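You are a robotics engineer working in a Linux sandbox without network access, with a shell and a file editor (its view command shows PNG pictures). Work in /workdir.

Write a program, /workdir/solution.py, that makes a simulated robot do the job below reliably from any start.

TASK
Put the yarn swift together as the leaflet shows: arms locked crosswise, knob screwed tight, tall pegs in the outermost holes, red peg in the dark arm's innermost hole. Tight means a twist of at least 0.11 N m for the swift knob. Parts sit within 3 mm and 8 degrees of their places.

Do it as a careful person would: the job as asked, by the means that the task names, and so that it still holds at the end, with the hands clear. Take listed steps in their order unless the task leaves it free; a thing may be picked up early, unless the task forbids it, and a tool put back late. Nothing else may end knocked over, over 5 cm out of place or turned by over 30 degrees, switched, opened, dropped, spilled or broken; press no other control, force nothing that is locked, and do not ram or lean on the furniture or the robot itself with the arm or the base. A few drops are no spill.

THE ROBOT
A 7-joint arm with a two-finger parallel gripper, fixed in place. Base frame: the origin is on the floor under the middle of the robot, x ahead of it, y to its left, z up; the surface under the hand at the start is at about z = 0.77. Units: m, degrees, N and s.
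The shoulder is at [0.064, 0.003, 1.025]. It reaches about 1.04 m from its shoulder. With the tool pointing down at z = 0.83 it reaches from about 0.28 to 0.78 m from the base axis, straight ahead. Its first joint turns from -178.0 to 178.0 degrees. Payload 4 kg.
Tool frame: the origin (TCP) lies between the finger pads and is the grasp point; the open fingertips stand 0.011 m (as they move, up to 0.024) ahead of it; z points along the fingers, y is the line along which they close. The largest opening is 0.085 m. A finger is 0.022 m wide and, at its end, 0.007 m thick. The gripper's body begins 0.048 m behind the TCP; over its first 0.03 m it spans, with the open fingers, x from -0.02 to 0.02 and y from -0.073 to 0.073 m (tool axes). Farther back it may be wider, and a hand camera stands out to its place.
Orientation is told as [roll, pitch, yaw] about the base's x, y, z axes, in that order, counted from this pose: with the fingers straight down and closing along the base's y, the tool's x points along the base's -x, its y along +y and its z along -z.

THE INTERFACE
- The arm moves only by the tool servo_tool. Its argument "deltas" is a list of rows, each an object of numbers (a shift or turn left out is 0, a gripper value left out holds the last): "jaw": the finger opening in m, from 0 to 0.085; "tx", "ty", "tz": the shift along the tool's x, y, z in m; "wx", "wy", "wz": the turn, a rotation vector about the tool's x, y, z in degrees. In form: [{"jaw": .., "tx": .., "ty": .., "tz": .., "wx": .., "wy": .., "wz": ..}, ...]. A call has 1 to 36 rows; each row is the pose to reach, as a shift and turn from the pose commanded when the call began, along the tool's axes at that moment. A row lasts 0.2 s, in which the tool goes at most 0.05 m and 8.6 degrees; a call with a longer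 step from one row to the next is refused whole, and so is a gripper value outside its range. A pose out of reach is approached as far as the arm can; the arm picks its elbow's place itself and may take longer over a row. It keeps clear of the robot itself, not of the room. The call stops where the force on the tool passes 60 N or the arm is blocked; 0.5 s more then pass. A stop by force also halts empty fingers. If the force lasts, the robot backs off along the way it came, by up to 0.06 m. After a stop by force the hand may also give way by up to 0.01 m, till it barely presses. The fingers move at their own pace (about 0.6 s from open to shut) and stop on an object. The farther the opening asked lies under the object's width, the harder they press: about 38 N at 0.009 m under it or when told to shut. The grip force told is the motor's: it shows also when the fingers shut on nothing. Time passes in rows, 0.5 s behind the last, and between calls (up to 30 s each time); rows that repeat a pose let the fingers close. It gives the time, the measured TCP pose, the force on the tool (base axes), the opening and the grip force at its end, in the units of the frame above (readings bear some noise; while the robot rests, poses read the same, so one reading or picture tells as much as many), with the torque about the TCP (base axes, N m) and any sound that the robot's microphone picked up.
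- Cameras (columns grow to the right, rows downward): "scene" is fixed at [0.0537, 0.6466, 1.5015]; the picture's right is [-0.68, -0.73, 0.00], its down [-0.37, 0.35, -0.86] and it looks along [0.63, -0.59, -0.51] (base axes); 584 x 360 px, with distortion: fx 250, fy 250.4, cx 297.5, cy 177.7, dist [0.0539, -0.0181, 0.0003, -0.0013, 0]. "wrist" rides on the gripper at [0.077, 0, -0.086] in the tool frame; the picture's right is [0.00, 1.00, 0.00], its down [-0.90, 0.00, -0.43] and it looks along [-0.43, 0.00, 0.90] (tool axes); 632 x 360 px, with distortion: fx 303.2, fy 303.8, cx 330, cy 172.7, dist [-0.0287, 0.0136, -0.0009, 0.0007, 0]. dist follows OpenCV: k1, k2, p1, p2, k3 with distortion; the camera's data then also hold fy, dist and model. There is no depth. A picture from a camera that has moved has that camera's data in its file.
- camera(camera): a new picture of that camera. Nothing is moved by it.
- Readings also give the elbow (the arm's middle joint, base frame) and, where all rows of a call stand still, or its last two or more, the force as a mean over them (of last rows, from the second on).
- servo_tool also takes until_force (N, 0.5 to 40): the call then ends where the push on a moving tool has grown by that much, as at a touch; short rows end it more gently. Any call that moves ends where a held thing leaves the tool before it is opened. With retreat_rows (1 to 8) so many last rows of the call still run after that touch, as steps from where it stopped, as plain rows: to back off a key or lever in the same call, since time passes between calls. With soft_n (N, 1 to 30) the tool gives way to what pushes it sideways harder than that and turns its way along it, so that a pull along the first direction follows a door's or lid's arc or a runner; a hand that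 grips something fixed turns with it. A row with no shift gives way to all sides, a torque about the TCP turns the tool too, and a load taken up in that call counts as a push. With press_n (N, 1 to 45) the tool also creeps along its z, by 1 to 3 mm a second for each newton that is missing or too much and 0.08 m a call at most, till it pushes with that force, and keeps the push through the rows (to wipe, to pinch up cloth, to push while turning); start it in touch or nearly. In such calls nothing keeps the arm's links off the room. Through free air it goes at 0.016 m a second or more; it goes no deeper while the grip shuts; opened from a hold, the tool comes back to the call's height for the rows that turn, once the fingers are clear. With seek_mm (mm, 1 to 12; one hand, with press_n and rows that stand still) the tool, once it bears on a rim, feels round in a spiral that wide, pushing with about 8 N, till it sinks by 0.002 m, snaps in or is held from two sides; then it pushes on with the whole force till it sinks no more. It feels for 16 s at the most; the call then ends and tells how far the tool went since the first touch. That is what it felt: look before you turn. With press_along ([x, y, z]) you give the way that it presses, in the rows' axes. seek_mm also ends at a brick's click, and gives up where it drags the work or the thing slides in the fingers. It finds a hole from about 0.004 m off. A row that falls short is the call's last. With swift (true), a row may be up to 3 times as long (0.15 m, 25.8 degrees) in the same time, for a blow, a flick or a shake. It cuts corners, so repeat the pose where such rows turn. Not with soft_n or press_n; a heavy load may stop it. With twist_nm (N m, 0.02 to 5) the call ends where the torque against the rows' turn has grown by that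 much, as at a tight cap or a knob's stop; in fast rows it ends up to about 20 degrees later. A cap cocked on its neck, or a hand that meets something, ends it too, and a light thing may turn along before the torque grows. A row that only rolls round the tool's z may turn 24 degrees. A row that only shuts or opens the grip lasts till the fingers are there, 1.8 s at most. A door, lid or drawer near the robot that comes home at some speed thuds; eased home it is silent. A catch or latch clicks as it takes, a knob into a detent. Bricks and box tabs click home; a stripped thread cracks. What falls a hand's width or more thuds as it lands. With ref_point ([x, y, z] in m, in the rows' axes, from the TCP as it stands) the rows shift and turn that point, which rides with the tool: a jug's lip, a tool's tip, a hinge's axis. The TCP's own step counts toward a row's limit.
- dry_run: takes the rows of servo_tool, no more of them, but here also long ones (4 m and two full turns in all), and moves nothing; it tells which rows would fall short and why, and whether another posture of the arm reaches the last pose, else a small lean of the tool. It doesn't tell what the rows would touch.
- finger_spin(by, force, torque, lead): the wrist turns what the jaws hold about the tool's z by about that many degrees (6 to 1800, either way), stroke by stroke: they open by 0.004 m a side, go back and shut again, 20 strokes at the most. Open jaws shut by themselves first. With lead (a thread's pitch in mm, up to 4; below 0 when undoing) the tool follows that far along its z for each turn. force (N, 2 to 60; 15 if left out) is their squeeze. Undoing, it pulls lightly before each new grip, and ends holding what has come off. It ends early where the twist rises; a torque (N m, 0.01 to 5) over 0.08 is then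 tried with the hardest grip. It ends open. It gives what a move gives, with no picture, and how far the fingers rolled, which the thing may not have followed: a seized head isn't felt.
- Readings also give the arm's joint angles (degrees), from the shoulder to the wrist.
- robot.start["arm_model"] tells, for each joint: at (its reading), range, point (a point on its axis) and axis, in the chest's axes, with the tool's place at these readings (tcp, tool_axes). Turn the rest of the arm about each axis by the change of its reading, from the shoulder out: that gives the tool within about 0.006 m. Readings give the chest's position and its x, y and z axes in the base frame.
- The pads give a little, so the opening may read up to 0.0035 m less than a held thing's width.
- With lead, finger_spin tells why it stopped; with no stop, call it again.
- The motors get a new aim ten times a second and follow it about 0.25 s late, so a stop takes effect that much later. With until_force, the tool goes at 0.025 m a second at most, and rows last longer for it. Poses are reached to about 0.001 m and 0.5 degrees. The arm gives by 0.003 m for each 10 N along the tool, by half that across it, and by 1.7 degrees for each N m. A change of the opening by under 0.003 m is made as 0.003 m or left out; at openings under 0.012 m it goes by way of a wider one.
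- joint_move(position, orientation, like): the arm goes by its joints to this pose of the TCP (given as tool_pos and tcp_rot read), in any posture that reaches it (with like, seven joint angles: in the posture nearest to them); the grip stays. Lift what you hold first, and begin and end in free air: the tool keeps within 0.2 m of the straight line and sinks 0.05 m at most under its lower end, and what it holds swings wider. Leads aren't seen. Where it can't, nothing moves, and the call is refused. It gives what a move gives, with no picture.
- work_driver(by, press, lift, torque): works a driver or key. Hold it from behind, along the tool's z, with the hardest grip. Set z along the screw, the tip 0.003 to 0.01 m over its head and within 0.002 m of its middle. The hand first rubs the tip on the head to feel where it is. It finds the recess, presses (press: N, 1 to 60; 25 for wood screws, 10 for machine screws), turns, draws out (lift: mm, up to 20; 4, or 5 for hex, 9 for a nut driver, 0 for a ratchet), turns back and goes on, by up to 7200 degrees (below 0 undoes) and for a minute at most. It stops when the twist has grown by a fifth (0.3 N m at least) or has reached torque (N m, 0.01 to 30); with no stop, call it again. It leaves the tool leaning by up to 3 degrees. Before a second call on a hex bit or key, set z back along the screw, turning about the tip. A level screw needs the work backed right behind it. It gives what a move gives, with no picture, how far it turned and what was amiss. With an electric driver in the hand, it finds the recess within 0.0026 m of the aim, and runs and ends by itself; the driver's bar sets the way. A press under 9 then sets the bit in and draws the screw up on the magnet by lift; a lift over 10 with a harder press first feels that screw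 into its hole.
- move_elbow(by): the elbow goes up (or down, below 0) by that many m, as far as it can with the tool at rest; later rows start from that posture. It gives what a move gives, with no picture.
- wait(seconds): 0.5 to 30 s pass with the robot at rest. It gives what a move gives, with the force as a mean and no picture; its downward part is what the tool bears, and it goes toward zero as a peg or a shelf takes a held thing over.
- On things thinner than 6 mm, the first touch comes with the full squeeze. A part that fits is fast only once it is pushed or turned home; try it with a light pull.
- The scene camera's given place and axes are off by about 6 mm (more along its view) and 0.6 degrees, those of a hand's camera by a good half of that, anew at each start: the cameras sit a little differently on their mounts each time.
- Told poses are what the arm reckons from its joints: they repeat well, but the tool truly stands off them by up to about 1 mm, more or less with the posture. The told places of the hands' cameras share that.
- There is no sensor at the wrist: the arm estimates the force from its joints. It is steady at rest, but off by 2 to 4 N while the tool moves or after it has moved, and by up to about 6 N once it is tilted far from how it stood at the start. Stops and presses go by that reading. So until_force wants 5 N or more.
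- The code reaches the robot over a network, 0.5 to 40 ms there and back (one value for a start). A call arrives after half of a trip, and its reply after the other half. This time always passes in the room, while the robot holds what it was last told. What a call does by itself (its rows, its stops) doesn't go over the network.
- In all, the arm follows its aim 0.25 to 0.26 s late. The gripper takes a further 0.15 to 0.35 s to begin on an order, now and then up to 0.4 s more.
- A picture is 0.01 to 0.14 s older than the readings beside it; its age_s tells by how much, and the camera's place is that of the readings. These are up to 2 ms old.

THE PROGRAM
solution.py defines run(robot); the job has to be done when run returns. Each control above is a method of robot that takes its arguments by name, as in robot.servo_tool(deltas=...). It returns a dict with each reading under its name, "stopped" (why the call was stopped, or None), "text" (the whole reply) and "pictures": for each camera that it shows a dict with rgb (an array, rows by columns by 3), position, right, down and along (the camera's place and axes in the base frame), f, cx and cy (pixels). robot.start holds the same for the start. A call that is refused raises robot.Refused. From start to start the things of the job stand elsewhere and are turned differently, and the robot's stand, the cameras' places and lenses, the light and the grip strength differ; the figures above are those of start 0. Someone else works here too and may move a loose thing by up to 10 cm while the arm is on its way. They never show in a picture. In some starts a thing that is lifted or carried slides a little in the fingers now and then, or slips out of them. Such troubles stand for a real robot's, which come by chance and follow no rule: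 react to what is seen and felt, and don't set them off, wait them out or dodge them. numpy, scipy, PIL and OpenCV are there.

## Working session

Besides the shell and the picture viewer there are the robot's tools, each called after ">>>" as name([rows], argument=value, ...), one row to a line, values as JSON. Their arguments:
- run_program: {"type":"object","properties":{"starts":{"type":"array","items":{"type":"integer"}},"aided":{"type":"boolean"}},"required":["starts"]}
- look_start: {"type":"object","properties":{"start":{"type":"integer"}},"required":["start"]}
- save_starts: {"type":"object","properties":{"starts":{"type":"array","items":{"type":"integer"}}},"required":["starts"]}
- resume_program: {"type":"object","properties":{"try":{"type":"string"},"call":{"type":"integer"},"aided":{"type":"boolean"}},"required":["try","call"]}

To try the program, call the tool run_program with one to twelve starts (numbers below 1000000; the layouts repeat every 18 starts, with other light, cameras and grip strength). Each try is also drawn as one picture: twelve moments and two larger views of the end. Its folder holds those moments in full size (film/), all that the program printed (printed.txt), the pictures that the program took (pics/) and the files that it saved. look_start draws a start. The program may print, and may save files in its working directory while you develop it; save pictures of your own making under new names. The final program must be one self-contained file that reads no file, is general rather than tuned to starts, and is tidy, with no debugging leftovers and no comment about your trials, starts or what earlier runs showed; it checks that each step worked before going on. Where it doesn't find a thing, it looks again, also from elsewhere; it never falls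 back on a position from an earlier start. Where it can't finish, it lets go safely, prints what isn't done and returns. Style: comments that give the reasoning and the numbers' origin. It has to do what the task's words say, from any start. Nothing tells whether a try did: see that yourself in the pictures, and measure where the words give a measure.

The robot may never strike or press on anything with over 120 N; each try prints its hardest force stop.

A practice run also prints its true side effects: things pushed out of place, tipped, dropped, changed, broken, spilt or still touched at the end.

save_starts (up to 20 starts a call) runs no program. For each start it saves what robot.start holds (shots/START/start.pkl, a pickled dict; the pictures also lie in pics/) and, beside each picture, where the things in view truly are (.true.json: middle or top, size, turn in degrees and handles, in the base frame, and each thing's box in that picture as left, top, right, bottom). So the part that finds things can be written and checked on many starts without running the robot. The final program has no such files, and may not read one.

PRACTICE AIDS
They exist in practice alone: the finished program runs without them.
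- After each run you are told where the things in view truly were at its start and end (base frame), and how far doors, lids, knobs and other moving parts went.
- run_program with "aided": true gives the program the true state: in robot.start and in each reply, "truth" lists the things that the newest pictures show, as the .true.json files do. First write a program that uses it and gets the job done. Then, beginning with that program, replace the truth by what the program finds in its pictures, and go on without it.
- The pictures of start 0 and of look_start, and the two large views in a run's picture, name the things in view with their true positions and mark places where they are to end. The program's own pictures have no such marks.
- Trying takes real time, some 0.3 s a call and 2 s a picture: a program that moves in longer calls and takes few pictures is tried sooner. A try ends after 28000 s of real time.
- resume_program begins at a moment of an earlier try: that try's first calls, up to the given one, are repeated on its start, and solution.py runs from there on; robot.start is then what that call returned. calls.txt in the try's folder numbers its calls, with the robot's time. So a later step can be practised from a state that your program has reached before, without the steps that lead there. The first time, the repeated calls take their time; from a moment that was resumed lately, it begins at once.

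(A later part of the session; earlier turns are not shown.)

```bash
cd /workdir; ls; ls dev src; wc -l src/*; cat dev/build.sh
```

```text
__pycache__
dev
pics
runs
shots
solution.py
src
src_021
start0
dev:
base.py
base2.py
build.sh
bundle.py
c1.py
c10.py
c11.py
c12.py
c13.py
c14.py
c15.py
c16.py
c17.py
c18.py
c2.py
c3.py
c4.py
c5.py
c6.py
c7.py
c8.py
c9.py
cal
cal0.npy
cal1.npy
col.pkl
collect.py
d1.py
d2.py
d3.py
d4.py
drops.py
e1.py
e10.py
e11.py
e2.py
e3.py
e4.py
e5.py
e6.py
e7.py
e8.py
e9.py
ed.py
expA.py
hooks.py
lib.py
ls.py
lying.pkl
m_scene0.png
m_scene1.png
m_wrist0.png
m_wrist1.png
mont.py
show.py
stat.py
t1.py
t2.py
t3.py
tr.py
v.png
v2.png
vis0.py
x_drop.py
x_inj.py

src:
a_base.py
b_shapes.py
c_vision.py
d_hand.py
e_bench.py
f_job.py
   78 src/a_base.py
  149 src/b_shapes.py
  279 src/c_vision.py
  166 src/d_hand.py
  294 src/e_bench.py
  333 src/f_job.py
 1299 total
#!/bin/bash
cd /workdir; cat src/[a-z]_*.py > solution.py
[ "$1" = dev ] && cat dev/hooks.py >> solution.py
[ -n "$2" ] && cat $2 >> solution.py
python -m py_compile solution.py && wc -l solution.py
```

```bash
cd /workdir; cat src/a_base.py src/b_shapes.py
```

```text
import collections
import contextlib
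import copy
import dataclasses
import functools
import itertools

import cv2
import numpy as np
from scipy.ndimage import maximum_filter
from scipy.signal import fftconvolve
from scipy.spatial import cKDTree
from scipy.spatial.transform import Rotation

MM = 0.001
TABLE = 0.77                              # height of the work surface, as given
UP = np.array([0.0, 0.0, 1.0])


# ---------------------------------------------------------------- poses (4 x 4 matrices)

def frame(place=(0, 0, 0), yaw=0.0, pitch=0.0, roll=0.0):
    pose = np.eye(4)
    pose[:3, :3] = Rotation.from_euler("xyz", [roll, pitch, yaw], degrees=True).as_matrix()
    pose[:3, 3] = place
    return pose


def tool_frame(place, yaw, pitch, roll=0.0):
    """The tool's pose from the robot's angles, which count from fingers straight down."""
    return frame(place, yaw, pitch, roll) @ np.diag([-1.0, 1.0, -1.0, 1.0])


def inverse(pose):
    return np.linalg.inv(pose)


def carry(pose, points):
    return np.asarray(points) @ pose[:3, :3].T + pose[:3, 3]


def nudged(pose, change):
    """The pose shifted (m) and turned (rad) along and about its own axes."""
    step = np.eye(4)
    step[:3, 3] = change[:3]
    step[:3, :3] = cv2.Rodrigues(np.array(change[3:], float))[0]
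    return pose @ step


def raised(pose, by):
    return frame(by * UP) @ pose


def unit(angle):
    return np.array([np.cos(np.radians(angle)), np.sin(np.radians(angle))])


def bearing(vector):
    return np.degrees(np.arctan2(vector[1], vector[0]))


def wrap(angle, period=360):
    return (angle + period / 2) % period - period / 2


def tilt(pose):
    return np.degrees(np.arccos(np.clip(pose[2, 2], -1, 1)))


def toppled(pose):
    return tilt(pose) > 45


def apart(a, b):
    """Level distance between two poses."""
    return np.linalg.norm(a[:2, 3] - b[:2, 3])


# ---------------------------------------------------------------- shapes

def line(a, b, spacing):
    run = np.subtract(b, a)
    count = max(1, int(np.linalg.norm(run) / spacing))
    return a + (np.arange(count)[:, None] + 0.5) / count * run, np.tile(run / np.linalg.norm(run), (count, 1))


def ring(x, r, z, a=np.arange(20) * np.pi / 10):
    return np.c_[x + r * np.cos(a), r * np.sin(a), z + 0 * a], np.c_[-np.sin(a), np.cos(a), 0 * a]


class Turned:
    """A body of revolution about z, given by its section as (radius, height) in mm.

    The section runs from the underside outward, up, and inward again. A corner with a third
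    number shows as a line even where it is no silhouette, in views up to that steep (degrees).
    """

    AXIS, SPACING = 2, 1.5 * MM

    def __init__(self, section):
        self.corners = np.array([c[:2] for c in section], float) * MM
        self.creases = np.radians([sum(c[2:]) for c in section])
        self.radius, self.height = self.corners.max(axis=0)
        # The section as a bitmap of 0.2 mm cells, a little shrunk so that it doesn't hide its own skin.
        cells = np.zeros((int(self.height / 2e-4) + 12, int(self.radius / 2e-4) + 12), np.uint8)
        outline = np.round(self.corners / 2e-4 + [0, 4]).astype(np.int32)
        self.cells = cv2.erode(cv2.fillPoly(cells, [outline], 1), np.ones((5, 5), np.uint8)) > 0

    def contains(self, points):
        col = np.minimum(np.hypot(points[..., 0], points[..., 1]) / 2e-4, self.cells.shape[1] - 1)
        row = np.clip(points[..., 2] / 2e-4 + 4.5, 0, self.cells.shape[0] - 1)
        return self.cells[row.astype(int), col.astype(int)]

    def depth(self, lean):
        """How far the lowest point lies under the origin at that tilt."""
        return np.max(self.corners @ unit(lean - 90))

    def lines(self, eye):
        """Points and directions of the creases and of the silhouette as seen from eye."""
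        away, toward = np.hypot(eye[0], eye[1]), np.arctan2(eye[1], eye[0])
        run = np.roll(self.corners, -1, axis=0) - self.corners
        pieces = []
        for k, ((r, h), (dr, dh)) in enumerate(zip(self.corners, run)):
            if r == 0:
                continue
            count = int(np.clip(2 * np.pi * r / self.SPACING, 20, 120))
            a = np.arange(count) * 2 * np.pi / count
            facing = [up * (away * np.cos(a - toward) - r) > out * (eye[2] - h) for out, up in (run[k - 1], run[k])]
            crease = np.arctan2(abs(eye[2] - h), away) <= self.creases[k]
            pieces.append(ring(0, r, h, a[facing[0] | facing[1] if crease else facing[0] ^ facing[1]]))
            if dh > 0 and abs(cone := r + dr / dh * (eye[2] - h)) < away:
                for side in toward + np.arccos(cone / away) * np.array([-1, 1]):
                    out = np.array([np.cos(side), np.sin(side), 0])
                    pieces.append(line(r * out + h * UP, (r + dr) * out + (h + dh) * UP, self.SPACING))
        return [np.vstack(column) for column in zip(*pieces)]


class Bar:
    """An arm of the swift: x runs along it, and the origin lies under its middle."""

    AXIS = 0
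    radius, HALF_WIDTH, height = 230 * MM, 16 * MM, 18 * MM
    HOLES = np.array([-210, -150, -90, 90, 150, 210]) * MM
    HOLE, BORE, NOTCH, BEVEL = 4.1 * MM, 5.5 * MM, 16.3 * MM, 1.5 * MM     # radii, half length, depth

    def __init__(self, notch_up):
        end, half, top = self.radius, self.HALF_WIDTH, self.height
        self.waist = (0, top / 2) if notch_up else (top / 2, top)    # what the notch leaves of the height
        pieces = []
        for side in (-1, 1):
            for z, waist in zip((0, top), self.waist):
                pieces += [line((side * end, -half, z), (side * end, half, z), 2 * MM),
                           line((-self.NOTCH, side * half, waist), (self.NOTCH, side * half, waist), 4 * MM)]
                pieces += [line((side * self.NOTCH, y, z), (side * end, y, z), 4 * MM) for y in (-half, half)]
            if notch_up:
                for x, z in ((self.NOTCH, top / 2), (self.NOTCH, top - self.BEVEL), (self.NOTCH + self.BEVEL, top)):
                    pieces.append(line((side * x, -half, z), (side * x, half, z), 3 * MM))
        pieces += [ring(x, self.HOLE, z) for x in self.HOLES for z in (1 * MM, top - 1 * MM)]
        pieces += [ring(0, self.BORE + self.BEVEL, self.waist[1]), ring(0, self.BORE, self.waist[1] - self.BEVEL),
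                   ring(0, self.BORE, self.waist[0] + self.BEVEL)]
        self.points, self.directions = map(np.vstack, zip(*pieces))

    def contains(self, points):
        x, y, z = np.abs(points[..., 0]), np.abs(points[..., 1]), points[..., 2]
        skin = 0.3 * MM
        low, high = (np.where(x < self.NOTCH + self.BEVEL, w, full) for w, full in zip(self.waist, (0, self.height)))
        solid = (x < self.radius - skin) & (y < self.HALF_WIDTH - skin) & (z > low + skin) & (z < high - skin)
        mouth = skin + np.maximum(z - high + self.BEVEL, 0)
        in_hole = (x > 0.06) & (np.hypot(wrap(x - 0.09, 0.06), y) < self.HOLE + mouth)
        return solid & ~in_hole & (np.hypot(x, y) > self.BORE + mouth)

    def lines(self, eye):
        return self.points, self.directions


class Stack:
    """Several (shape, pose) members that move as one, upright about z."""

    AXIS = 2

    def __init__(self, members):
        self.members = members
        self.radius = max(shape.radius for shape, _ in members)
        self.height = max(pose[2, 3] + shape.height for shape, pose in members)

    def lines(self, eye):
        pieces = [(pose, *shape.lines(carry(inverse(pose), eye))) for shape, pose in self.members]
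        return (np.vstack([carry(pose, points) for pose, points, _ in pieces]),
                np.vstack([directions @ pose[:3, :3].T for pose, _, directions in pieces]))


def solids(bodies):
    """The (shape, pose) bodies with each stack taken apart."""
    return [(member, pose @ place) for shape, pose in bodies
            for member, place in getattr(shape, "members", [(shape, np.eye(4))])]


@functools.cache
def filling(shape):
    """Points about 6 mm apart that fill the shape, for judging clearance."""
    level = np.arange(0, shape.radius, 6 * MM)
    level = np.r_[-level[:0:-1], level]
    heights = np.linspace(MM, shape.height - MM, int(shape.height / (6 * MM)) + 1)
    grid = np.stack(np.meshgrid(level, level, heights), axis=-1).reshape(-1, 3)
    return grid[shape.contains(grid)]


def washer(height):
    return Turned([(5.3, 1), (6.3, 0), (24.8, 0), (25.7, 1), (25.8, height - 1, 90), (24.9, height, 90),
                   (6.3, height, 90), (5.3, height - 1, 90)])


def peg(length):
    return Turned([(0, 0), (2.4, 0), (3.9, 3.5), (3.9, 17), (7.9, 17, 90), (7.9, length - 22), (6.1, length - 16, 30),
                   (8.1, length - 7, 30), (5, length, 90), (0, length)])


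# The parts' measures, taken from close pictures of the hand camera.
FOOT = Turned([(0, 0), (76.1, 0), (76.7, 11), (74, 12, 90), (73.8, 18), (73, 21.3), (60, 26), (34, 28), (27, 42),
               (27.3, 50, 90), (4.9, 50, 90), (4.9, 91.5), (4, 92), (4, 103.5), (3.3, 105.5), (0, 105.5)])
KNOB = Turned([(4, 6), (4, 0, 90), (10.5, 0, 90), (10.5, 6.5), (11.3, 6.5), (17.4, 11.5), (18, 22), (14.8, 29.7, 90),
               (8, 31), (0, 31), (0, 6)])
DISC, COLLAR = washer(12), washer(10)
LIGHT_ARM, DARK_ARM = Bar(notch_up=True), Bar(notch_up=False)
TALL_PEG, RED_PEG = peg(125), peg(65)
```

```bash
cd /workdir; cat src/c_vision.py
```

```text
# ---------------------------------------------------------------- pictures

# Support (see below) of 0.5 to 0.9 is usual for a part that is there, and under 0.3 for a bare place.
SEEN, SURE = 0.35, 0.45


def sample(image, spots, how=cv2.INTER_LINEAR):
    """The image's values at a two-dimensional array of (column, row) spots."""
    return cv2.remap(image, np.ascontiguousarray(spots, np.float32), None, how,
                     borderMode=cv2.BORDER_REPLICATE)


def grey(rgb):
    return cv2.transform(rgb, np.full((1, 3), 1 / 3))


def faint_slope(rgb):
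    """The change per pixel that noise and wood grain reach: about 2 % of the brightness."""
    return 0.6 + 0.015 * cv2.blur(grey(rgb), (5, 5))


def grain(rgb):
    """A vector at twice the gradient's angle: 1 long on a clear edge, nothing on average over clutter."""
    gx, gy = (cv2.Sobel(rgb, -1, k, 1 - k, scale=1 / 8) for k in (1, 0))
    xx, yy, xy = grey(gx * gx), grey(gy * gy), grey(gx * gy)
    total = xx + yy + faint_slope(rgb) ** 2
    return cv2.merge([(xx - yy) / total, 2 * xy / total])


def told_eye(picture):
    left, _, right = np.linalg.svd(np.array([picture[k] for k in ("right", "down", "along")]).T)
    eye = frame(picture["position"])
    eye[:3, :3] = left @ right
    return eye


def fingertip(jaw):
    """How far the fingertips stand ahead of the TCP; they swing forward as they close."""
    return np.interp(jaw, [0.016, 0.032, 0.050, 0.068, 0.085], [0.0245, 0.0237, 0.0212, 0.017, 0.011])


def finger_back(jaw, z):
    """The outer side of a finger and its links at the tool's z."""
    behind = fingertip(jaw) - z
    back = jaw / 2 + np.interp(behind, [0, 0.035, 0.048], [0.007, 0.015, 0.031])
    return np.maximum(back, np.interp(z, [-0.06, -0.02], [0.073, 0]))


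def unhidden(points, eye, bodies):
    """Which points have none of the (shape, pose) bodies between them and the eye."""
    free = np.ones(len(points), bool)
    for shape, pose in solids(bodies):
        start = carry(inverse(pose), points)
        ray = carry(inverse(pose), eye) - start
        # Only the stretch of each ray between the body's underside and its top can be blocked.
        rise = np.where(np.abs(ray[:, 2]) < 1e-6, 1e-6, ray[:, 2])
        ends = np.clip((np.array([[0], [shape.height]]) - start[:, 2]) / rise, 0, 1)
        near, far = ends.min(axis=0), ends.max(axis=0)
        share = near[:, None] + (far - near)[:, None] * np.linspace(0.02, 1, 40) ** 1.5
        free &= ~shape.contains(start[:, None] + share[..., None] * ray[:, None]).any(axis=1)
    return free


def runs_across(shape, directions):
    return np.abs(directions[:, shape.AXIS]) < 0.98


# A shape's visible lines: points in its own axes, their pixels, the lines' normals in the
# picture, and which of them run across the shape's length.
Outline = collections.namedtuple("Outline", "points spots normals across")


class View:
    """One undistorted picture of the hand camera with the tool's pose at that moment."""

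    def __init__(self, picture, tool, mount, jaw):
        self.tool, self.mount, self.jaw = tool, mount, jaw
        self.load = []                    # (shape, pose in the tool) of what the fingers hold
        self.focal = np.array([picture["f"], picture.get("fy", picture["f"])])
        self.middle = np.array([picture["cx"], picture["cy"]])
        self.lens = np.array([[self.focal[0], 0, self.middle[0]], [0, self.focal[1], self.middle[1]], [0, 0, 1]])
        self.extent = np.array(picture["rgb"].shape[1::-1])
        spots, _ = cv2.initUndistortRectifyMap(self.lens, np.array(picture.get("dist", [0] * 5), float), None,
                                               self.lens, tuple(self.extent), cv2.CV_32FC2)
        self.rgb = sample(cv2.GaussianBlur(picture["rgb"].astype(np.float32), (0, 0), 0.7), spots, cv2.INTER_CUBIC)
        self.bright = np.percentile(grey(self.rgb), 75)
        self.faint = faint_slope(self.rgb)
        self.grain = grain(self.rgb)

    @property
    def eye(self):
        return self.tool @ self.mount

    def from_hand(self):
        """The same picture in the tool's axes, for measuring what the fingers hold."""
        view = copy.copy(self)
        view.tool, view.load = np.eye(4), []
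        return view

    def pixels(self, seen):
        """Pixels of points that are given in the camera's axes."""
        return seen[..., :2] / np.maximum(seen[..., 2:], 0.01) * self.focal + self.middle

    def project(self, points):
        return self.pixels(carry(inverse(self.eye), points))

    def shows(self, points):
        """Which points lie in the picture and not behind the gripper."""
        spots = self.project(points)
        shown = np.all((spots > 3) & (spots < self.extent - 4), axis=-1)
        eye, points = self.mount[:3, 3], carry(inverse(self.tool), points)
        for x in (0.012, 0.0, -0.012):     # the fingers' two faces and their middle
            share = (eye[0] - x) / np.maximum(eye[0] - points[..., 0], 1e-6)
            _, y, z = np.moveaxis(eye + share[..., None] * (points - eye), -1, 0)
            inner = np.minimum(self.jaw / 2 - 0.001, np.interp(z, [-0.045, -0.015], [0.012, 0.042]))
            finger = (z < fingertip(self.jaw) + 0.002) & (inner < np.abs(y)) & (np.abs(y) < finger_back(self.jaw, z) + 0.003)
            shown &= ~((share < 1) & finger)
        return shown

    def unblocked(self):
        """The pixels through which the camera sees past the gripper."""
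        rays = (np.dstack(np.meshgrid(*map(np.arange, self.extent))) - self.middle) / self.focal
        return self.shows(carry(self.eye, np.dstack([rays, np.ones(rays.shape[:2])]))).astype(np.uint8)

    def laid_flat(self, corner, spacing, count):
        """The picture on a level square grid that begins at corner, and where on it anything is seen."""
        grid = inverse(self.eye)[:3] @ [[spacing, 0, corner[0]], [0, spacing, corner[1]], [0, 0, corner[2]], [0, 0, 1]]
        laid, shown = (cv2.warpPerspective(image, self.lens @ grid, (count, count), borderMode=cv2.BORDER_REPLICATE,
                                           flags=cv2.INTER_LINEAR | cv2.WARP_INVERSE_MAP)
                       for image in (self.rgb, self.unblocked))
        ahead = np.add.outer(grid[2, 1] * np.arange(count), grid[2, 0] * np.arange(count) + grid[2, 2]) > 0
        return laid, shown * ahead

    def outline(self, shape, pose, others=()):
        eye = self.eye[:3, 3]
        points, directions = shape.lines(carry(inverse(pose), eye))
        bodies = [(shape, pose), *others] + [(held, self.tool @ grip) for held, grip in self.load]
        shown = np.flatnonzero(self.shows(carry(pose, points)))
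        shown = shown[unhidden(carry(pose, points[shown]), eye, bodies)]
        points, directions = points[shown], directions[shown]
        spots = self.project(carry(pose, points))
        along = self.project(carry(pose, points + 1e-4 * directions)) - spots
        along /= np.linalg.norm(along, axis=1, keepdims=True) + 1e-12
        return Outline(points, spots, along[:, ::-1] * [1, -1], runs_across(shape, directions))

    def nearest_edges(self, spots, normals, reach):
        """For each spot, the best edge within reach pixels along its normal, and a weight."""
        offsets = np.arange(-reach - 1, reach + 1.01, 0.5)
        line = spots[:, None] + normals[:, None] * offsets[:, None]
        aside = (normals[:, ::-1] * [1, -1])[:, None]
        colour = sum(sample(self.rgb, line + k * aside, cv2.INTER_CUBIC) for k in (-1, 0, 1)) / 3
        slope = np.sqrt(np.mean((colour[:, 2:] - colour[:, :-2]) ** 2, axis=2))
        before, here, after, offsets = slope[:, :-2], slope[:, 1:-1], slope[:, 2:], offsets[2:-2]
        strength = here / (here + 2 * sample(self.faint, spots[:, None]))
        strength *= (here >= before) & (here >= after)
        best = np.argmax(strength * np.exp(-0.5 * (offsets / reach) ** 2), axis=1)
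        before, here, after, strength = (a[np.arange(len(best)), best] for a in (before, here, after, strength))
        offset = offsets[best] + 0.25 * (before - after) / np.minimum(before - 2 * here + after, -1e-6) * (strength > 0)
        return spots + normals * offset[:, None], strength ** 2


def support(views, shape, pose, others=()):
    """How well the shape's lines lie on edges: 0 over clutter or out of sight, 1 at best.

    Lines across the shape count double, since the long ones also match where it is shifted lengthwise.
    """
    agree, across = [np.zeros(5)], [np.ones(5, bool)]
    for view in views:
        seen = view.outline(shape, pose, others)
        if len(seen.spots):
            agree.append(((sample(view.grain, seen.spots[None])[0] @ [1, 1j]) / (seen.normals @ [1, 1j]) ** 2).real)
            across.append(seen.across)
    agree, across = np.concatenate(agree), np.concatenate(across)
    return (agree.mean() + agree[across].mean()) / 2


def fit(views, shape, pose, slack, others=(), reaches=(4, 3, 2, 1.5, 1.5), axes=None, mount_slack=None):
    """Moves the pose till the shape's lines lie on the pictures' edges.

    slack tells how far the pose may be off along and about the axes, by default its own (mm,
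    degrees). With mount_slack, the camera's place on the hand is fitted too, and set in the views.
    """
    scale = np.array([MM] * 3 + [np.radians(1)] * 3)
    spread = np.r_[slack * scale, (mount_slack or [0] * 6) * scale]
    free = np.flatnonzero(spread)
    axes = pose if axes is None else axes
    start, mount, change = inverse(axes) @ pose, views[0].mount, np.zeros(12)
    for reach in reaches:
        found = []
        for view in views:
            points, spots, normals, _ = view.outline(shape, pose, others)
            if len(points):
                found.append((view, points, normals, *view.nearest_edges(spots, normals, reach)))
        if not found:
            break

        def misses(trial):
            into_camera, moved = inverse(nudged(mount, trial[6:])), nudged(axes, trial[:6]) @ start
            return np.concatenate([
                np.sum((view.pixels(carry(into_camera @ inverse(view.tool) @ moved, points)) - edges) * normals, axis=1)
                for view, points, normals, edges, _ in found])

        miss = misses(change)
        slopes = np.array([misses(change + 1e-3 * spread * np.eye(12)[k]) - miss for k in free]).T / 1e-3
        strength = np.concatenate([f[-1] for f in found])
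        state, step = change[free] / spread[free], np.zeros(len(free))
        for _ in range(6):
            # Cauchy weights drop stray edges. Neighbouring points err alike, so each counts as a
            # measurement of only about a pixel.
            weight = strength / (1 + ((miss + slopes @ step) / (reach / 4)) ** 2)
            step = -np.linalg.solve(slopes.T * weight @ slopes + np.eye(len(free)), slopes.T * weight @ miss + state)
        change[free] += step * spread[free]
        pose = nudged(axes, change[:6]) @ start
        for view in views:
            view.mount = nudged(mount, change[6:])
    return pose


def guesses(views, shape, stances, middle, span, count):
    """The likeliest poses within span of middle: stances (poses over the origin), shifted.

    The pictures are laid flat at the heights of the lines that the shape shows from above, and
    their grain is matched with those lines at every place at once.
    """
    depth = min(np.linalg.norm(view.eye[:3, 3] - [*middle, TABLE]) for view in views)
    fine = min(depth, 0.36) / views[0].focal[0]          # what a pixel covers
    pool = 3 if shape.radius > 0.1 else 2
    reach = int(max(shape.radius, shape.height) / (fine * pool)) + 2
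    half = int(span / (fine * pool)) + reach
    cells, corner = 2 * half + 1, middle - (pool * half + (pool - 1) / 2) * fine

    @functools.cache
    def flat(level):
        total, seen = 0, 0
        for view in views:
            laid, shown = view.laid_flat([*corner, level], fine, pool * cells)
            shown = shown[::pool, ::pool]
            total = total + cv2.resize(grain(laid), (cells, cells), interpolation=cv2.INTER_AREA).view(np.complex64)[..., 0] * shown
            seen = seen + shown
        return total / (seen + np.float32(0.3))

    best, chosen = np.full((cells, cells), -np.inf), np.zeros((cells, cells), int)
    for k, stance in enumerate(stances):
        above = stance[:3, 3] + 10 * UP
        points, directions = shape.lines(carry(inverse(stance), above))
        shown = unhidden(carry(stance, points), above, [(shape, stance)])
        across = runs_across(shape, directions[shown])
        weights = 1 / len(across) + across / across.sum()
        points, directions = carry(stance, points[shown]), directions[shown] @ stance[:3, :3].T
        levels = np.round((points[:, 2] - points[:, 2].max()) / 0.006)
        score = 0
        for level in np.unique(levels):
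            mine = levels == level
            if mine.mean() > 0.07:
                cols, rows = (reach - np.round(points[mine, :2] / (fine * pool))).astype(int).T
                lines = np.zeros((2 * reach + 1,) * 2, np.complex64)
                np.add.at(lines, (rows, cols), -np.conj(directions[mine, :2] @ [1, 1j]) ** 2 * weights[mine])
                score = score + fftconvolve(flat(round(np.median(points[mine, 2]), 3)), lines, "same").real
        chosen[score > best] = k
        best = np.maximum(best, score)
    best, chosen = (a[reach:-reach, reach:-reach] for a in (best, chosen))
    rows, cols = np.nonzero(best == maximum_filter(best, 7))
    order = np.argsort(-best[rows, cols])[:count]
    places = middle + (np.c_[cols, rows][order] - half + reach) * fine * pool
    return [frame([*place, 0]) @ stances[k] for place, k in zip(places, chosen[rows, cols][order])]


def colour(views, shape, pose, others=()):
    """The middle colour inside the shape's outline, as a share of the picture's brighter parts.

    Glare bleaches brass and varnish, so of the pictures with a good view the most vivid one counts.
    """
    spots = [view.outline(shape, pose, others).spots for view in views]
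    colours = [np.median(sample(view.rgb, (s + s.mean(axis=0))[None] / 2)[0], axis=0) / view.bright
               for view, s in zip(views, spots) if len(s) > max(map(len, spots)) / 2]
    return min(colours, key=lambda rgb: rgb.min() / (rgb.max() + 1e-6))
```

```bash
cd /workdir; cat src/d_hand.py
```

```text
# ---------------------------------------------------------------- the arm and its hand

SHOULDER = np.array([0.064, 0.003, 1.025])
UPPER_ARM, FOREARM, HAND = 0.421, 0.314, 0.31      # shoulder to elbow to wrist to TCP, by the arm's model


class Setback(Exception):
    """A step did not work out. It may be tried again after a fresh look."""


def outward(place):
    """The yaw that has the camera on the side away from the robot and the last joint in mid-range."""
    return bearing(place) + 180


def angles(pose):
    """A tool pose's place, yaw, pitch and roll. The yaw is counted so that the last joint never winds up."""
    roll, pitch, yaw = Rotation.from_matrix(pose[:3, :3] * [-1, 1, -1]).as_euler("xyz", degrees=True)
    middle = outward(pose[:3, 3])
    return np.r_[pose[:3, 3], middle + wrap(yaw - middle), pitch, roll]


def route(corners, step):
    """Tool poses from the first corner through the others, no more than step and 7.5 degrees apart.

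    They run in arcs round the robot: a chord would bring the upper arm upright, where the joints flip.
    """
    polar = [np.r_[np.hypot(*q[:2]), bearing(q), q[2:]] for q in map(angles, corners)]
    poses = []
    for here, goal in zip(polar, polar[1:]):
        run = goal - here
        if abs(wrap(run[3])) < 20:
            run[3] = wrap(run[3])
        length = np.linalg.norm(run[:3] * [1, np.radians(max(here[0], goal[0])), 1])
        count = int(max(length / step, np.linalg.norm(run[3:]) / 7.5)) + 1
        poses += [tool_frame([*q[0] * unit(q[1]), q[2]], *q[3:]) for q in np.linspace(here, here + run, count + 1)[1:]]
    return poses


def forearm(wrist):
    """The forearm's axes, z along it, with the elbow up and the wrist at this place from the shoulder."""
    span = np.linalg.norm(wrist)
    dip = np.arccos(wrist[2] / span) + np.arccos((span ** 2 + FOREARM ** 2 - UPPER_ARM ** 2) / (2 * span * FOREARM))
    return frame(yaw=bearing(wrist), pitch=np.degrees(dip))[:3, :3]


def wrist_place(pose):
    return pose[:3, 3] - HAND * pose[:3, 2] - SHOULDER


def wrist_joints(pose):
    """How far the last three joints stand from their middles at a pose within reach."""
    turn = Rotation.from_matrix(forearm(wrist_place(pose)).T @ pose[:3, :3])
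    return np.abs(wrap(turn.as_euler("ZYZ", degrees=True) + [0, 0, 180]))


def within_reach(pose, stretch=0.72):
    """The pose, tilted outward and shifted level as far as the arm needs to reach it.

    The wrist stays within stretch of the shoulder and 0.22 m off the first joint's axis, and bends
    by 110 of its 117 degrees at most.
    """
    for _ in range(2):
        wrist = wrist_place(pose)
        way, up = unit(bearing(wrist)), wrist[2]
        out = np.clip(way @ wrist[:2], 0.22, np.sqrt(stretch ** 2 - up ** 2))
        bend = np.arccos(pose[:3, 2] @ forearm(np.r_[out * way, up])[:, 2])
        pose = frame([*out * way - wrist[:2], 0]) @ pose
        pose[:3, :3] = cv2.Rodrigues(max(bend - np.radians(110), 0) * np.array([way[1], -way[0], 0]))[0] @ pose[:3, :3]
    return pose


def hand_points(jaw):
    """Points on the outside of the fingers, the wrist and the camera, in the tool's axes."""
    fingers = [(x, side * y, z)
               for z in np.arange(fingertip(jaw), -0.09, -0.01) for side in (-1, 1)
               for x in np.array([-1, 1]) * np.interp(z, [-0.048, -0.02], [0.02, 0.011])
               for y in np.linspace(jaw / 2, finger_back(jaw, z), 3)]
    wrist = [ring(0, 0.045, z)[0] for z in np.arange(-0.07, -0.31, -0.03)]
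    camera = list(itertools.product((0.05, 0.065, 0.08, 0.095), (-0.02, 0, 0.02), (-0.07, -0.1)))
    return np.vstack([fingers, *wrist, camera])


class Hand:
    """Moves the tool to poses in the base frame, and knows what it holds."""

    def __init__(self, robot):
        self.robot = robot
        self.held = self.grip = None      # the part in the fingers, and its pose in the tool
        self.read(robot.start)
        self.mount = inverse(self.pose) @ told_eye(robot.start["pictures"]["wrist"])

    def read(self, reply):
        """Takes in a reply's readings, and returns why the call was stopped."""
        roll, pitch, yaw = reply["tcp_rot"]
        self.aim = self.pose = tool_frame(reply["tool_pos"], yaw, pitch, roll)
        self.jaw, self.joints = reply["gripper_width"], reply["joint angles"]
        if self.held and self.jaw < self.held.width - 5 * MM:
            lost, self.held = self.held, None
            lost.pose = self.pose @ self.grip
            raise Setback(f"the {lost.name} slipped out of the fingers")
        return reply.get("stopped")

    def go(self, *goals, step=0.035, jaw=None, rest=1, **stops):
        """Moves through the goals, and tells whether it got there without being stopped."""
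        poses = route([self.aim, *goals], step) if goals else [self.aim]
        poses += poses[-1:] * rest
        for first in range(0, len(poses), 20):      # 20 rows turn by less than a half turn
            batch, rows = poses[first:first + 20], []
            for pose in batch:
                move = inverse(self.aim) @ pose
                numbers = np.r_[move[:3, 3], Rotation.from_matrix(move[:3, :3]).as_rotvec(degrees=True)]
                rows.append(dict(zip(("tx", "ty", "tz", "wx", "wy", "wz"), numbers.tolist())))
            if jaw is not None:
                rows[0]["jaw"] = float(jaw)
            reply = self.robot.servo_tool(deltas=rows, **stops)
            if self.read(reply) or "out of reach" in reply["text"]:
                return False
            # Rows count from the commanded pose, which isn't told. It is reckoned along, and drawn a
            # third of the way to the measured pose, so that neither drift nor joint friction takes over.
            error = inverse(batch[-1]) @ self.pose
            self.aim = nudged(batch[-1], np.r_[error[:3, 3], Rotation.from_matrix(error[:3, :3]).as_rotvec()] / 3)
        return True

    def move(self, *goals, **options):
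        """A move that should meet nothing."""
        if not self.go(*goals, **options):
            raise Setback("the arm was stopped on its way")

    def unwind(self):
        """Brings the arm into the posture with the elbow up and the wrist's joints in mid-range."""
        place = [0.45, np.clip(self.pose[1, 3], -0.15, 0.15), 1.12]
        self.go(frame(place - self.pose[:3, 3]) @ self.pose, jaw=0.085)
        self.read(self.robot.joint_move(position=[0.45, 0, 1.12], orientation=[0, 0, 180], like=[0, 15, 0, 85, 0, 80, 0]))

    def relax(self):
        """Turns the first and the last joint back from their ends, and lifts an elbow that has sunk sideways."""
        if abs(self.joints[0] - bearing(self.pose[:2, 3])) > 75:
            self.unwind()
        if abs(self.joints[6]) > 163:
            place, (yaw, pitch, roll) = np.split(angles(self.aim), 2)
            self.move(*(within_reach(tool_frame(place, yaw - turn, pitch, roll), 0.705)
                        for turn in np.linspace(0, self.joints[6], 27)))
        if abs(self.joints[2]) > 25:
            self.read(self.robot.move_elbow(by=0.3))

    def look(self, at_load=True):
        view = View(self.robot.camera(camera="wrist")["pictures"]["wrist"], self.pose, self.mount, self.jaw)
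        if self.held and at_load:
            self.measure_grip(view.from_hand())
            view.load = [(self.held.shape, self.grip)]
        return view

    def measure_grip(self, view):
        """Finds the held part between the pads, where it can slide along them and turn about their normal."""
        shape, pads, found = self.held.shape, frame([0, 0, 0.012]), []
        for out, turn in itertools.product((0, 4, 8, 13), (0, -4, 4, -10, 10)):        # mm, degrees
            start = nudged(pads, [0, 0, out * MM, 0, np.radians(turn), 0]) @ inverse(pads) @ self.grip
            grip = fit([view], shape, start, [1, 0.5, 1.5, 0.3, 2, 0.5], reaches=(6, 4, 2, 1.5), axes=pads)
            # A slide is believed only if it fits clearly better.
            found.append((support([view], shape, grip) - 0.06 * bool(out) - 0.06 * bool(turn), grip))
        score, grip = max(found, key=lambda f: f[0])
        if score > SEEN:
            self.grip = grip
```

```bash
cd /workdir; cat src/e_bench.py
```

```text
# ---------------------------------------------------------------- the things on the table

BOARD, REST = 0.026, 0.020                # heights of the peg board and of the arms' rest
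HUB, SPINDLE_TIP, ARMS_TOP = 0.050, 0.1055, 0.080


@dataclasses.dataclass(eq=False)
class Part:
    """A piece of the swift. Heights are those of its underside over the table, in m."""

    name: str
    shape: object
    looks_right: object                   # a test of its red, green and blue
    laid_out: float                       # its height where it waits
    width: float = 0.0                    # what the gripper reads when it holds it
    pinch: float = 0.0                    # where the fingertips end, over its underside
    pitch: float = 0.0                    # the tool's pitch for holding it
    seated: float = 0.0                   # its height in the finished swift
    entry: float = SPINDLE_TIP            # its height as it meets the spindle or its hole
    let_go: float = 0.0                   # how far over its seat it is released
    rests: tuple = (0,)                   # the tilts at which it can come to rest
    upset: bool = False                   # whether it may have fallen, and so may lie anywhere and anyhow
    doubts: tuple = ()                    # poses at which a closer look did not show it
    pose: object = None                   # where it was last seen, while it is loose
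    seat: object = None                   # its pose in the swift's axes, once it is in place

    @property
    def is_arm(self):
        return isinstance(self.shape, Bar)

    @property
    def is_peg(self):
        return self.shape in (TALL_PEG, RED_PEG)


def parts_in_order():
    """The parts in the leaflet's order. The colour limits lie midway between the parts that could be mixed up.

    Pegs are released 3.5 mm high, because one that is pressed onto the springy arm sets the others
    rattling; the knob stands 7 mm high on the top of its thread. A tall peg is held with the
    camera tipped low, from where its pin shows.
    """
    arm = dict(laid_out=REST, width=0.032, pinch=0.001, seated=0.062)
    pin = dict(laid_out=BOARD - 0.017, width=0.016, seated=ARMS_TOP - 0.017, entry=ARMS_TOP, let_go=0.0035,
               rests=(0, 90))
    return [
        Part("brass disc", DISC, lambda r, g, b: b < 0.68 * g, BOARD, 0.051, 0.002, seated=HUB),
        Part("light arm", LIGHT_ARM, lambda r, g, b: r + g + b > 1.5, **arm),
        Part("dark arm", DARK_ARM, lambda r, g, b: r + g + b < 2.7, **arm),
        Part("white collar", COLLAR, lambda r, g, b: b > 0.68 * g, BOARD, 0.051, 0.002, seated=ARMS_TOP),
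        Part("knob", KNOB, lambda r, g, b: g > 1.3 * r, BOARD, 0.036, 0.0065, seated=0.0915, let_go=0.007,
             rests=(0, 54, 90, 180)),
        *[Part("tall peg", TALL_PEG, lambda r, g, b: 0.5 * r < g < 1.3 * r and r + g + b > 1.5, pinch=0.07, pitch=-18, **pin)
          for _ in range(4)],
        Part("red peg", RED_PEG, lambda r, g, b: g < 0.5 * r, pinch=0.031, **pin)]


def centre(shape, pose):
    return carry(pose, shape.height / 2 * UP)


def resting(shape, level, yaw, lean):
    """A pose with the shape's middle over the origin, in which it rests at that tilt on a surface of that height."""
    middle = centre(shape, frame(yaw=yaw, pitch=lean))
    return frame([*-middle[:2], TABLE + level + (shape.depth(lean) if lean else 0)], yaw, lean)


def vantage(spot, height):
    """A tool pose from which the camera looks down at the spot.

    The camera looks straight down at a pitch of 25 degrees, 0.04 m beyond and 0.11 m over the TCP.
    The hand stays within 0.6 m of the robot, short of what stands at the back of the table.
    """
    out, way = np.linalg.norm(spot), unit(bearing(spot))
    stand = np.clip(out - 0.04, 0.33, 0.6)
    pitch = 22 + np.degrees(np.arctan2(out - 0.04 - stand, height + 0.11 - TABLE))
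    return within_reach(tool_frame([*stand * way, height], outward(spot), np.clip(pitch, 0, 38)))


class Bench:
    """Knows where the things are, keeps that up to date, and steers the hand clear of them."""

    def __init__(self, hand):
        self.hand = hand
        self.parts = parts_in_order()
        # The foot with all that sits on it. Its x runs along the light arm.
        self.swift = Part("foot", FOOT, lambda r, g, b: True, 0.0)
        self.cross = 45.0                 # the bearing at which the light arm is laid
        self.backdrop = np.zeros((0, 3))
        self.board = None                 # the middle of the peg board's top, x pointing away from the row of pegs

    def loose(self):
        return [part for part in self.parts if part.seat is None and part is not self.hand.held]

    def set_seat(self, part, seat):
        part.seat, part.pose = seat, None
        self.swift.shape = Stack([(FOOT, np.eye(4))] + [(p.shape, p.seat) for p in self.parts if p.seat is not None])

    def bodies(self, but=()):
        """(shape, pose) of each thing whose place is known."""
        known = [(p.shape, p.pose) for p in self.loose() if p.pose is not None and p not in but]
        if self.swift.pose is not None and self.swift not in but:
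            known += [(FOOT, self.swift.pose)]
            known += [(p.shape, self.swift.pose @ p.seat) for p in self.parts if p.seat is not None and p not in but]
        return known

    def mark_backdrop(self):
        """The leaflet leans back behind the foot, about an arm's length from the spindle: keep out of there."""
        side, up = (a.ravel() for a in np.meshgrid(np.arange(-0.3, 0.3, 0.01), np.arange(0, 0.28, 0.008)))
        self.backdrop = self.swift.pose[:3, 3] + np.c_[0.21 + 0.7 * up, side, up]

    def mark_board(self):
        """The peg board's middle lies 88 mm from the row of tall pegs, on the red peg's side."""
        *row, red = (part.pose[:2, 3] for part in self.parts if part.is_peg)
        middle = np.mean(row, axis=0)
        across = np.linalg.svd(row - middle)[2][1]
        across *= np.sign(across @ (red - middle))
        self.board = frame([*middle + 0.088 * across, TABLE + BOARD], bearing(across))

    # -- moving among the things

    def buried(self, points):
        """How many of the points lie in the table or in the peg board, which measures 0.22 by 0.2 m."""
        over_board = np.all(np.abs(carry(inverse(self.board), points)[:, :2]) < [0.112, 0.102], axis=1)
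        return np.sum(points[:, 2] < TABLE + BOARD * over_board)

    def crowding(self, points, but=(), scale=0.007):
        """A function that tells how near points that ride with the tool come to things, summed over tool poses."""
        things = [carry(pose, filling(shape)) for shape, pose in self.bodies(but)]
        tree = cKDTree(np.vstack([self.backdrop, *things]))

        def measure(poses):
            gaps, _ = tree.query(np.vstack([carry(pose, points) for pose in poses]), distance_upper_bound=7 * scale)
            return np.sum(np.exp(-gaps / scale))
        return measure

    def travel(self, goal, jaw=None):
        """Goes up, across and down to the goal: as low as is clear, drawing back first where that helps."""
        hand = self.hand
        points = hand_points(max(hand.jaw, jaw or 0))
        if hand.held:
            points = np.vstack([points, carry(hand.grip, filling(hand.held.shape)[::3])])
        crowding, least, best = self.crowding(points), np.inf, None
        start, lowest = hand.aim, max(hand.aim[2, 3], goal[2, 3])
        for back, climb in itertools.product((0, 0.06, 0.12), np.arange(0, max(1.13 - lowest, 0.01), 0.02)):
            detour = 10 * climb + 3 * back
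            if detour < least:
                up, over = (raised(pose, lowest + climb - pose[2, 3]) for pose in (start, goal))
                drawn = frame([min(goal[0, 3] - start[0, 3], 0) - back, 0, 0]) @ up if back else up
                way = [within_reach(pose, 0.705) for pose in route([start, up, drawn, over, goal], 0.03)]
                if (cost := detour + crowding(way)) < least:
                    least, best = cost, way
        hand.move(*best, jaw=jaw)

    def look_from(self, pose):
        self.travel(pose, jaw=None if self.hand.held else 0.085)
        return self.hand.look()

    # -- finding the things

    def settle(self, part, views, pose, shift=3, leeway=0):
        """Fits the part near the pose, and returns how well it matches there, and the pose.

        Only with leeway (mm and degrees) may it rise and tilt, as where it leans on something.
        """
        others = self.bodies(but=[part])
        lean = leeway + 0.5 * part.is_peg         # pegs have some play in their holes
        pose = fit(views, part.shape, pose, [shift, shift, leeway, lean, lean, 2], others,
                   reaches=(6, 6, 4, 3, 2, 1.5) if leeway else (6, 4, 2, 1.5), axes=frame(centre(part.shape, pose)))
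        # A freer fit has to be clearly better. A peg that lies on wood of its own colour shows fainter lines.
        return support(views, part.shape, pose, others) - 0.04 * bool(leeway) + 0.14 * (part.is_peg and toppled(pose)), pose

    def follow(self, part, views, shift=3):
        """Brings the part's pose up to date; it must still be about where it was."""
        turns = (0, 3, -3, 6, -6, 10, -10) if part.shape.radius > 0.2 else [0]     # a long part's end swings out of a fit's reach
        score, pose = max((self.settle(part, views, part.pose @ frame(yaw=turn), shift) for turn in turns), key=lambda f: f[0])
        if score < SEEN:
            part.doubts += (part.pose,)
            raise Setback(f"the {part.name} is no longer where it was")
        part.pose = pose

    def stances(self, part):
        """The poses over the origin in which the part may be met, in groups that differ only in bearing."""
        # An arm looks alike after a half turn and the cross after a quarter, so the bearing nearest to its own is taken.
        period = 90 if all(p.seat is not None for p in self.parts if p.is_arm) else 180
        yaws = self.cross + np.arange(-period / 2, period / 2, 1.5) if part.shape.radius > 0.2 else [0]
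        ways = {(part.laid_out, 0)} if part.is_peg else {(part.laid_out, 0), (0, 0)}
        if part.upset:
            ways |= set(itertools.product((0, BOARD, HUB, ARMS_TOP), part.rests))
        for level, lean in ways:
            # A lying part looks much alike either way round, so each way gets its own group.
            for group in np.arange(0, 360, 4).reshape(2, -1) if lean % 180 else [yaws]:
                yield [resting(part.shape, level, yaw, lean) for yaw in group]

    def candidates(self, part, views, middle, span):
        """(score, pose) for each place near middle where the part may be, the best first."""
        count, leeways = (5, (0, 10)) if part.upset else (12, [0])
        found = []
        for stances in self.stances(part):
            for guess, leeway in itertools.product(guesses(views, part.shape, stances, middle, span, count), leeways):
                score, pose = self.settle(part, views, guess, leeway=leeway)
                # A pose that has misled before, with its axis within 17 degrees and 15 mm, gives way to others.
                score -= 0.05 * sum(np.all(np.abs(pose - doubt)[:3, 2:] < [0.3, 0.015]) for doubt in part.doubts)
                if score > SEEN and self.is_plausible(part, views, pose):
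                    found.append((score, pose))
        return sorted(found, key=lambda f: -f[0])

    def is_plausible(self, part, views, pose):
        """Whether a match has the part's colour, is in good view, and shares its place with no known thing."""
        others, points = self.bodies(but=[part]), carry(pose, filling(FOOT if part is self.swift else part.shape))
        if any(shape.contains(carry(inverse(place), points)).mean() > 0.02 for shape, place in others):
            return False
        if part.upset:
            # Among so many ways to lie, some scrap of an outline always fits.
            if max((view.shows(points) & unhidden(points, view.eye[:3, 3], others)).mean() for view in views) < 0.6:
                return False
        elif any(apart(pose, place) < 0.025 for _, place in others):
            return False
        return part.looks_right(*colour(views, part.shape, pose, others))

    def find(self, things):
        """Finds the things anew: from high above first, then each likely place from close by.

        The pose of a thing that is nowhere to be seen stays unknown.
        """
        last = {part: part.pose for part in things}
        for part in things:
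            part.pose = None
        # Three pictures cover the table within reach; the later rounds look from other places.
        for out, bearings in ((0.62, (-30, 0, 32)), (0.42, (55, 18, -18, -55)), (0.72, (-45, -15, 15, 45))):
            self.hand.relax()
            wide = [self.look_from(vantage(out * unit(b), 1.12)) for b in bearings]
            close = []
            # What is hard to make out comes last, when the places of the rest are ruled out.
            for part in sorted((p for p in things if p.pose is None), key=lambda p: (p.upset, p.shape is TALL_PEG)):
                for lead in self.leads(part, last[part], wide):
                    spot = centre(part.shape, lead)[:2]
                    found = self.candidates(part, self.close_views(spot, close), spot, 0.14)
                    if found and found[0][0] > SURE:
                        part.pose = found[0][1]
                        break
                part.upset |= part.pose is None and last[part] is not None and part is not self.swift
            if all(part.pose is not None for part in things):
                break

    def leads(self, part, last, wide):
        """Poses near which a missing part is worth a close look.

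        A tall peg is faint from afar, but it is likely to stand near the pegs that are found.
        """
        if last is not None and part.upset:
            yield last
        if part.shape is TALL_PEG:
            yield from [p.pose for p in self.loose() if p.is_peg and p.pose is not None]
        yield from [pose for _, pose in self.candidates(part, wide, np.array([0.55, 0.0]), 0.6)[:3]]

    def close_views(self, spot, taken):
        """Three close pictures from around the spot, which also tell heights. taken keeps such sets for reuse."""
        for middle, views in taken:
            if np.linalg.norm(middle - spot) < 0.09:
                return views
        views = [self.look_from(vantage(spot + 0.055 * unit(outward(spot) + side), 1.0)) for side in (90, 210, 330)]
        taken.append((spot, views))
        return views

    def require(self, things):
        for part in things:
            if part.pose is None:
                raise Setback(f"the {part.name} is nowhere to be seen")

    def refind_swift(self):
        """Seeks the swift near where it was, without turning what the hand holds. Tells whether it is there."""
        spot, yaw = self.swift.pose[:2, 3], angles(self.hand.aim)[3]
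        views = [self.look_from(within_reach(tool_frame([*spot - 0.06 * unit(yaw + side), 1.09], yaw, 0))) for side in (50, -50)]
        found = self.candidates(self.swift, views, spot, 0.14)
        if found:
            self.swift.pose = found[0][1]
        return bool(found)

    def calibrate(self):
        """Finds the camera's true place on the hand from five pictures of the foot from different sides."""
        spot, foot = self.swift.pose[:2, 3], self.swift.pose
        views = []
        for height, turn, pitch in ((0.23, 0, 0), (0.16, 0, 18), (0.155, -110, 0), (0.155, 0, 0), (0.155, 110, 0)):
            self.hand.move(tool_frame([*spot, TABLE + height], outward(spot) + turn, pitch))
            views.append(self.hand.look())
        # The slacks are the errors given for the told camera, with some to spare.
        foot = fit(views, FOOT, foot, [5, 5, 0, 0, 0, 0], reaches=(10, 8, 6, 4, 3, 2, 1.5, 1.5),
                   mount_slack=[4, 4, 6, 0.4, 0.4, 0.4])
        if min(support([view], FOOT, foot) for view in views) < SURE:
            raise Setback("the foot is no longer where it was")
        self.hand.mount, self.swift.pose = views[0].mount, foot
```

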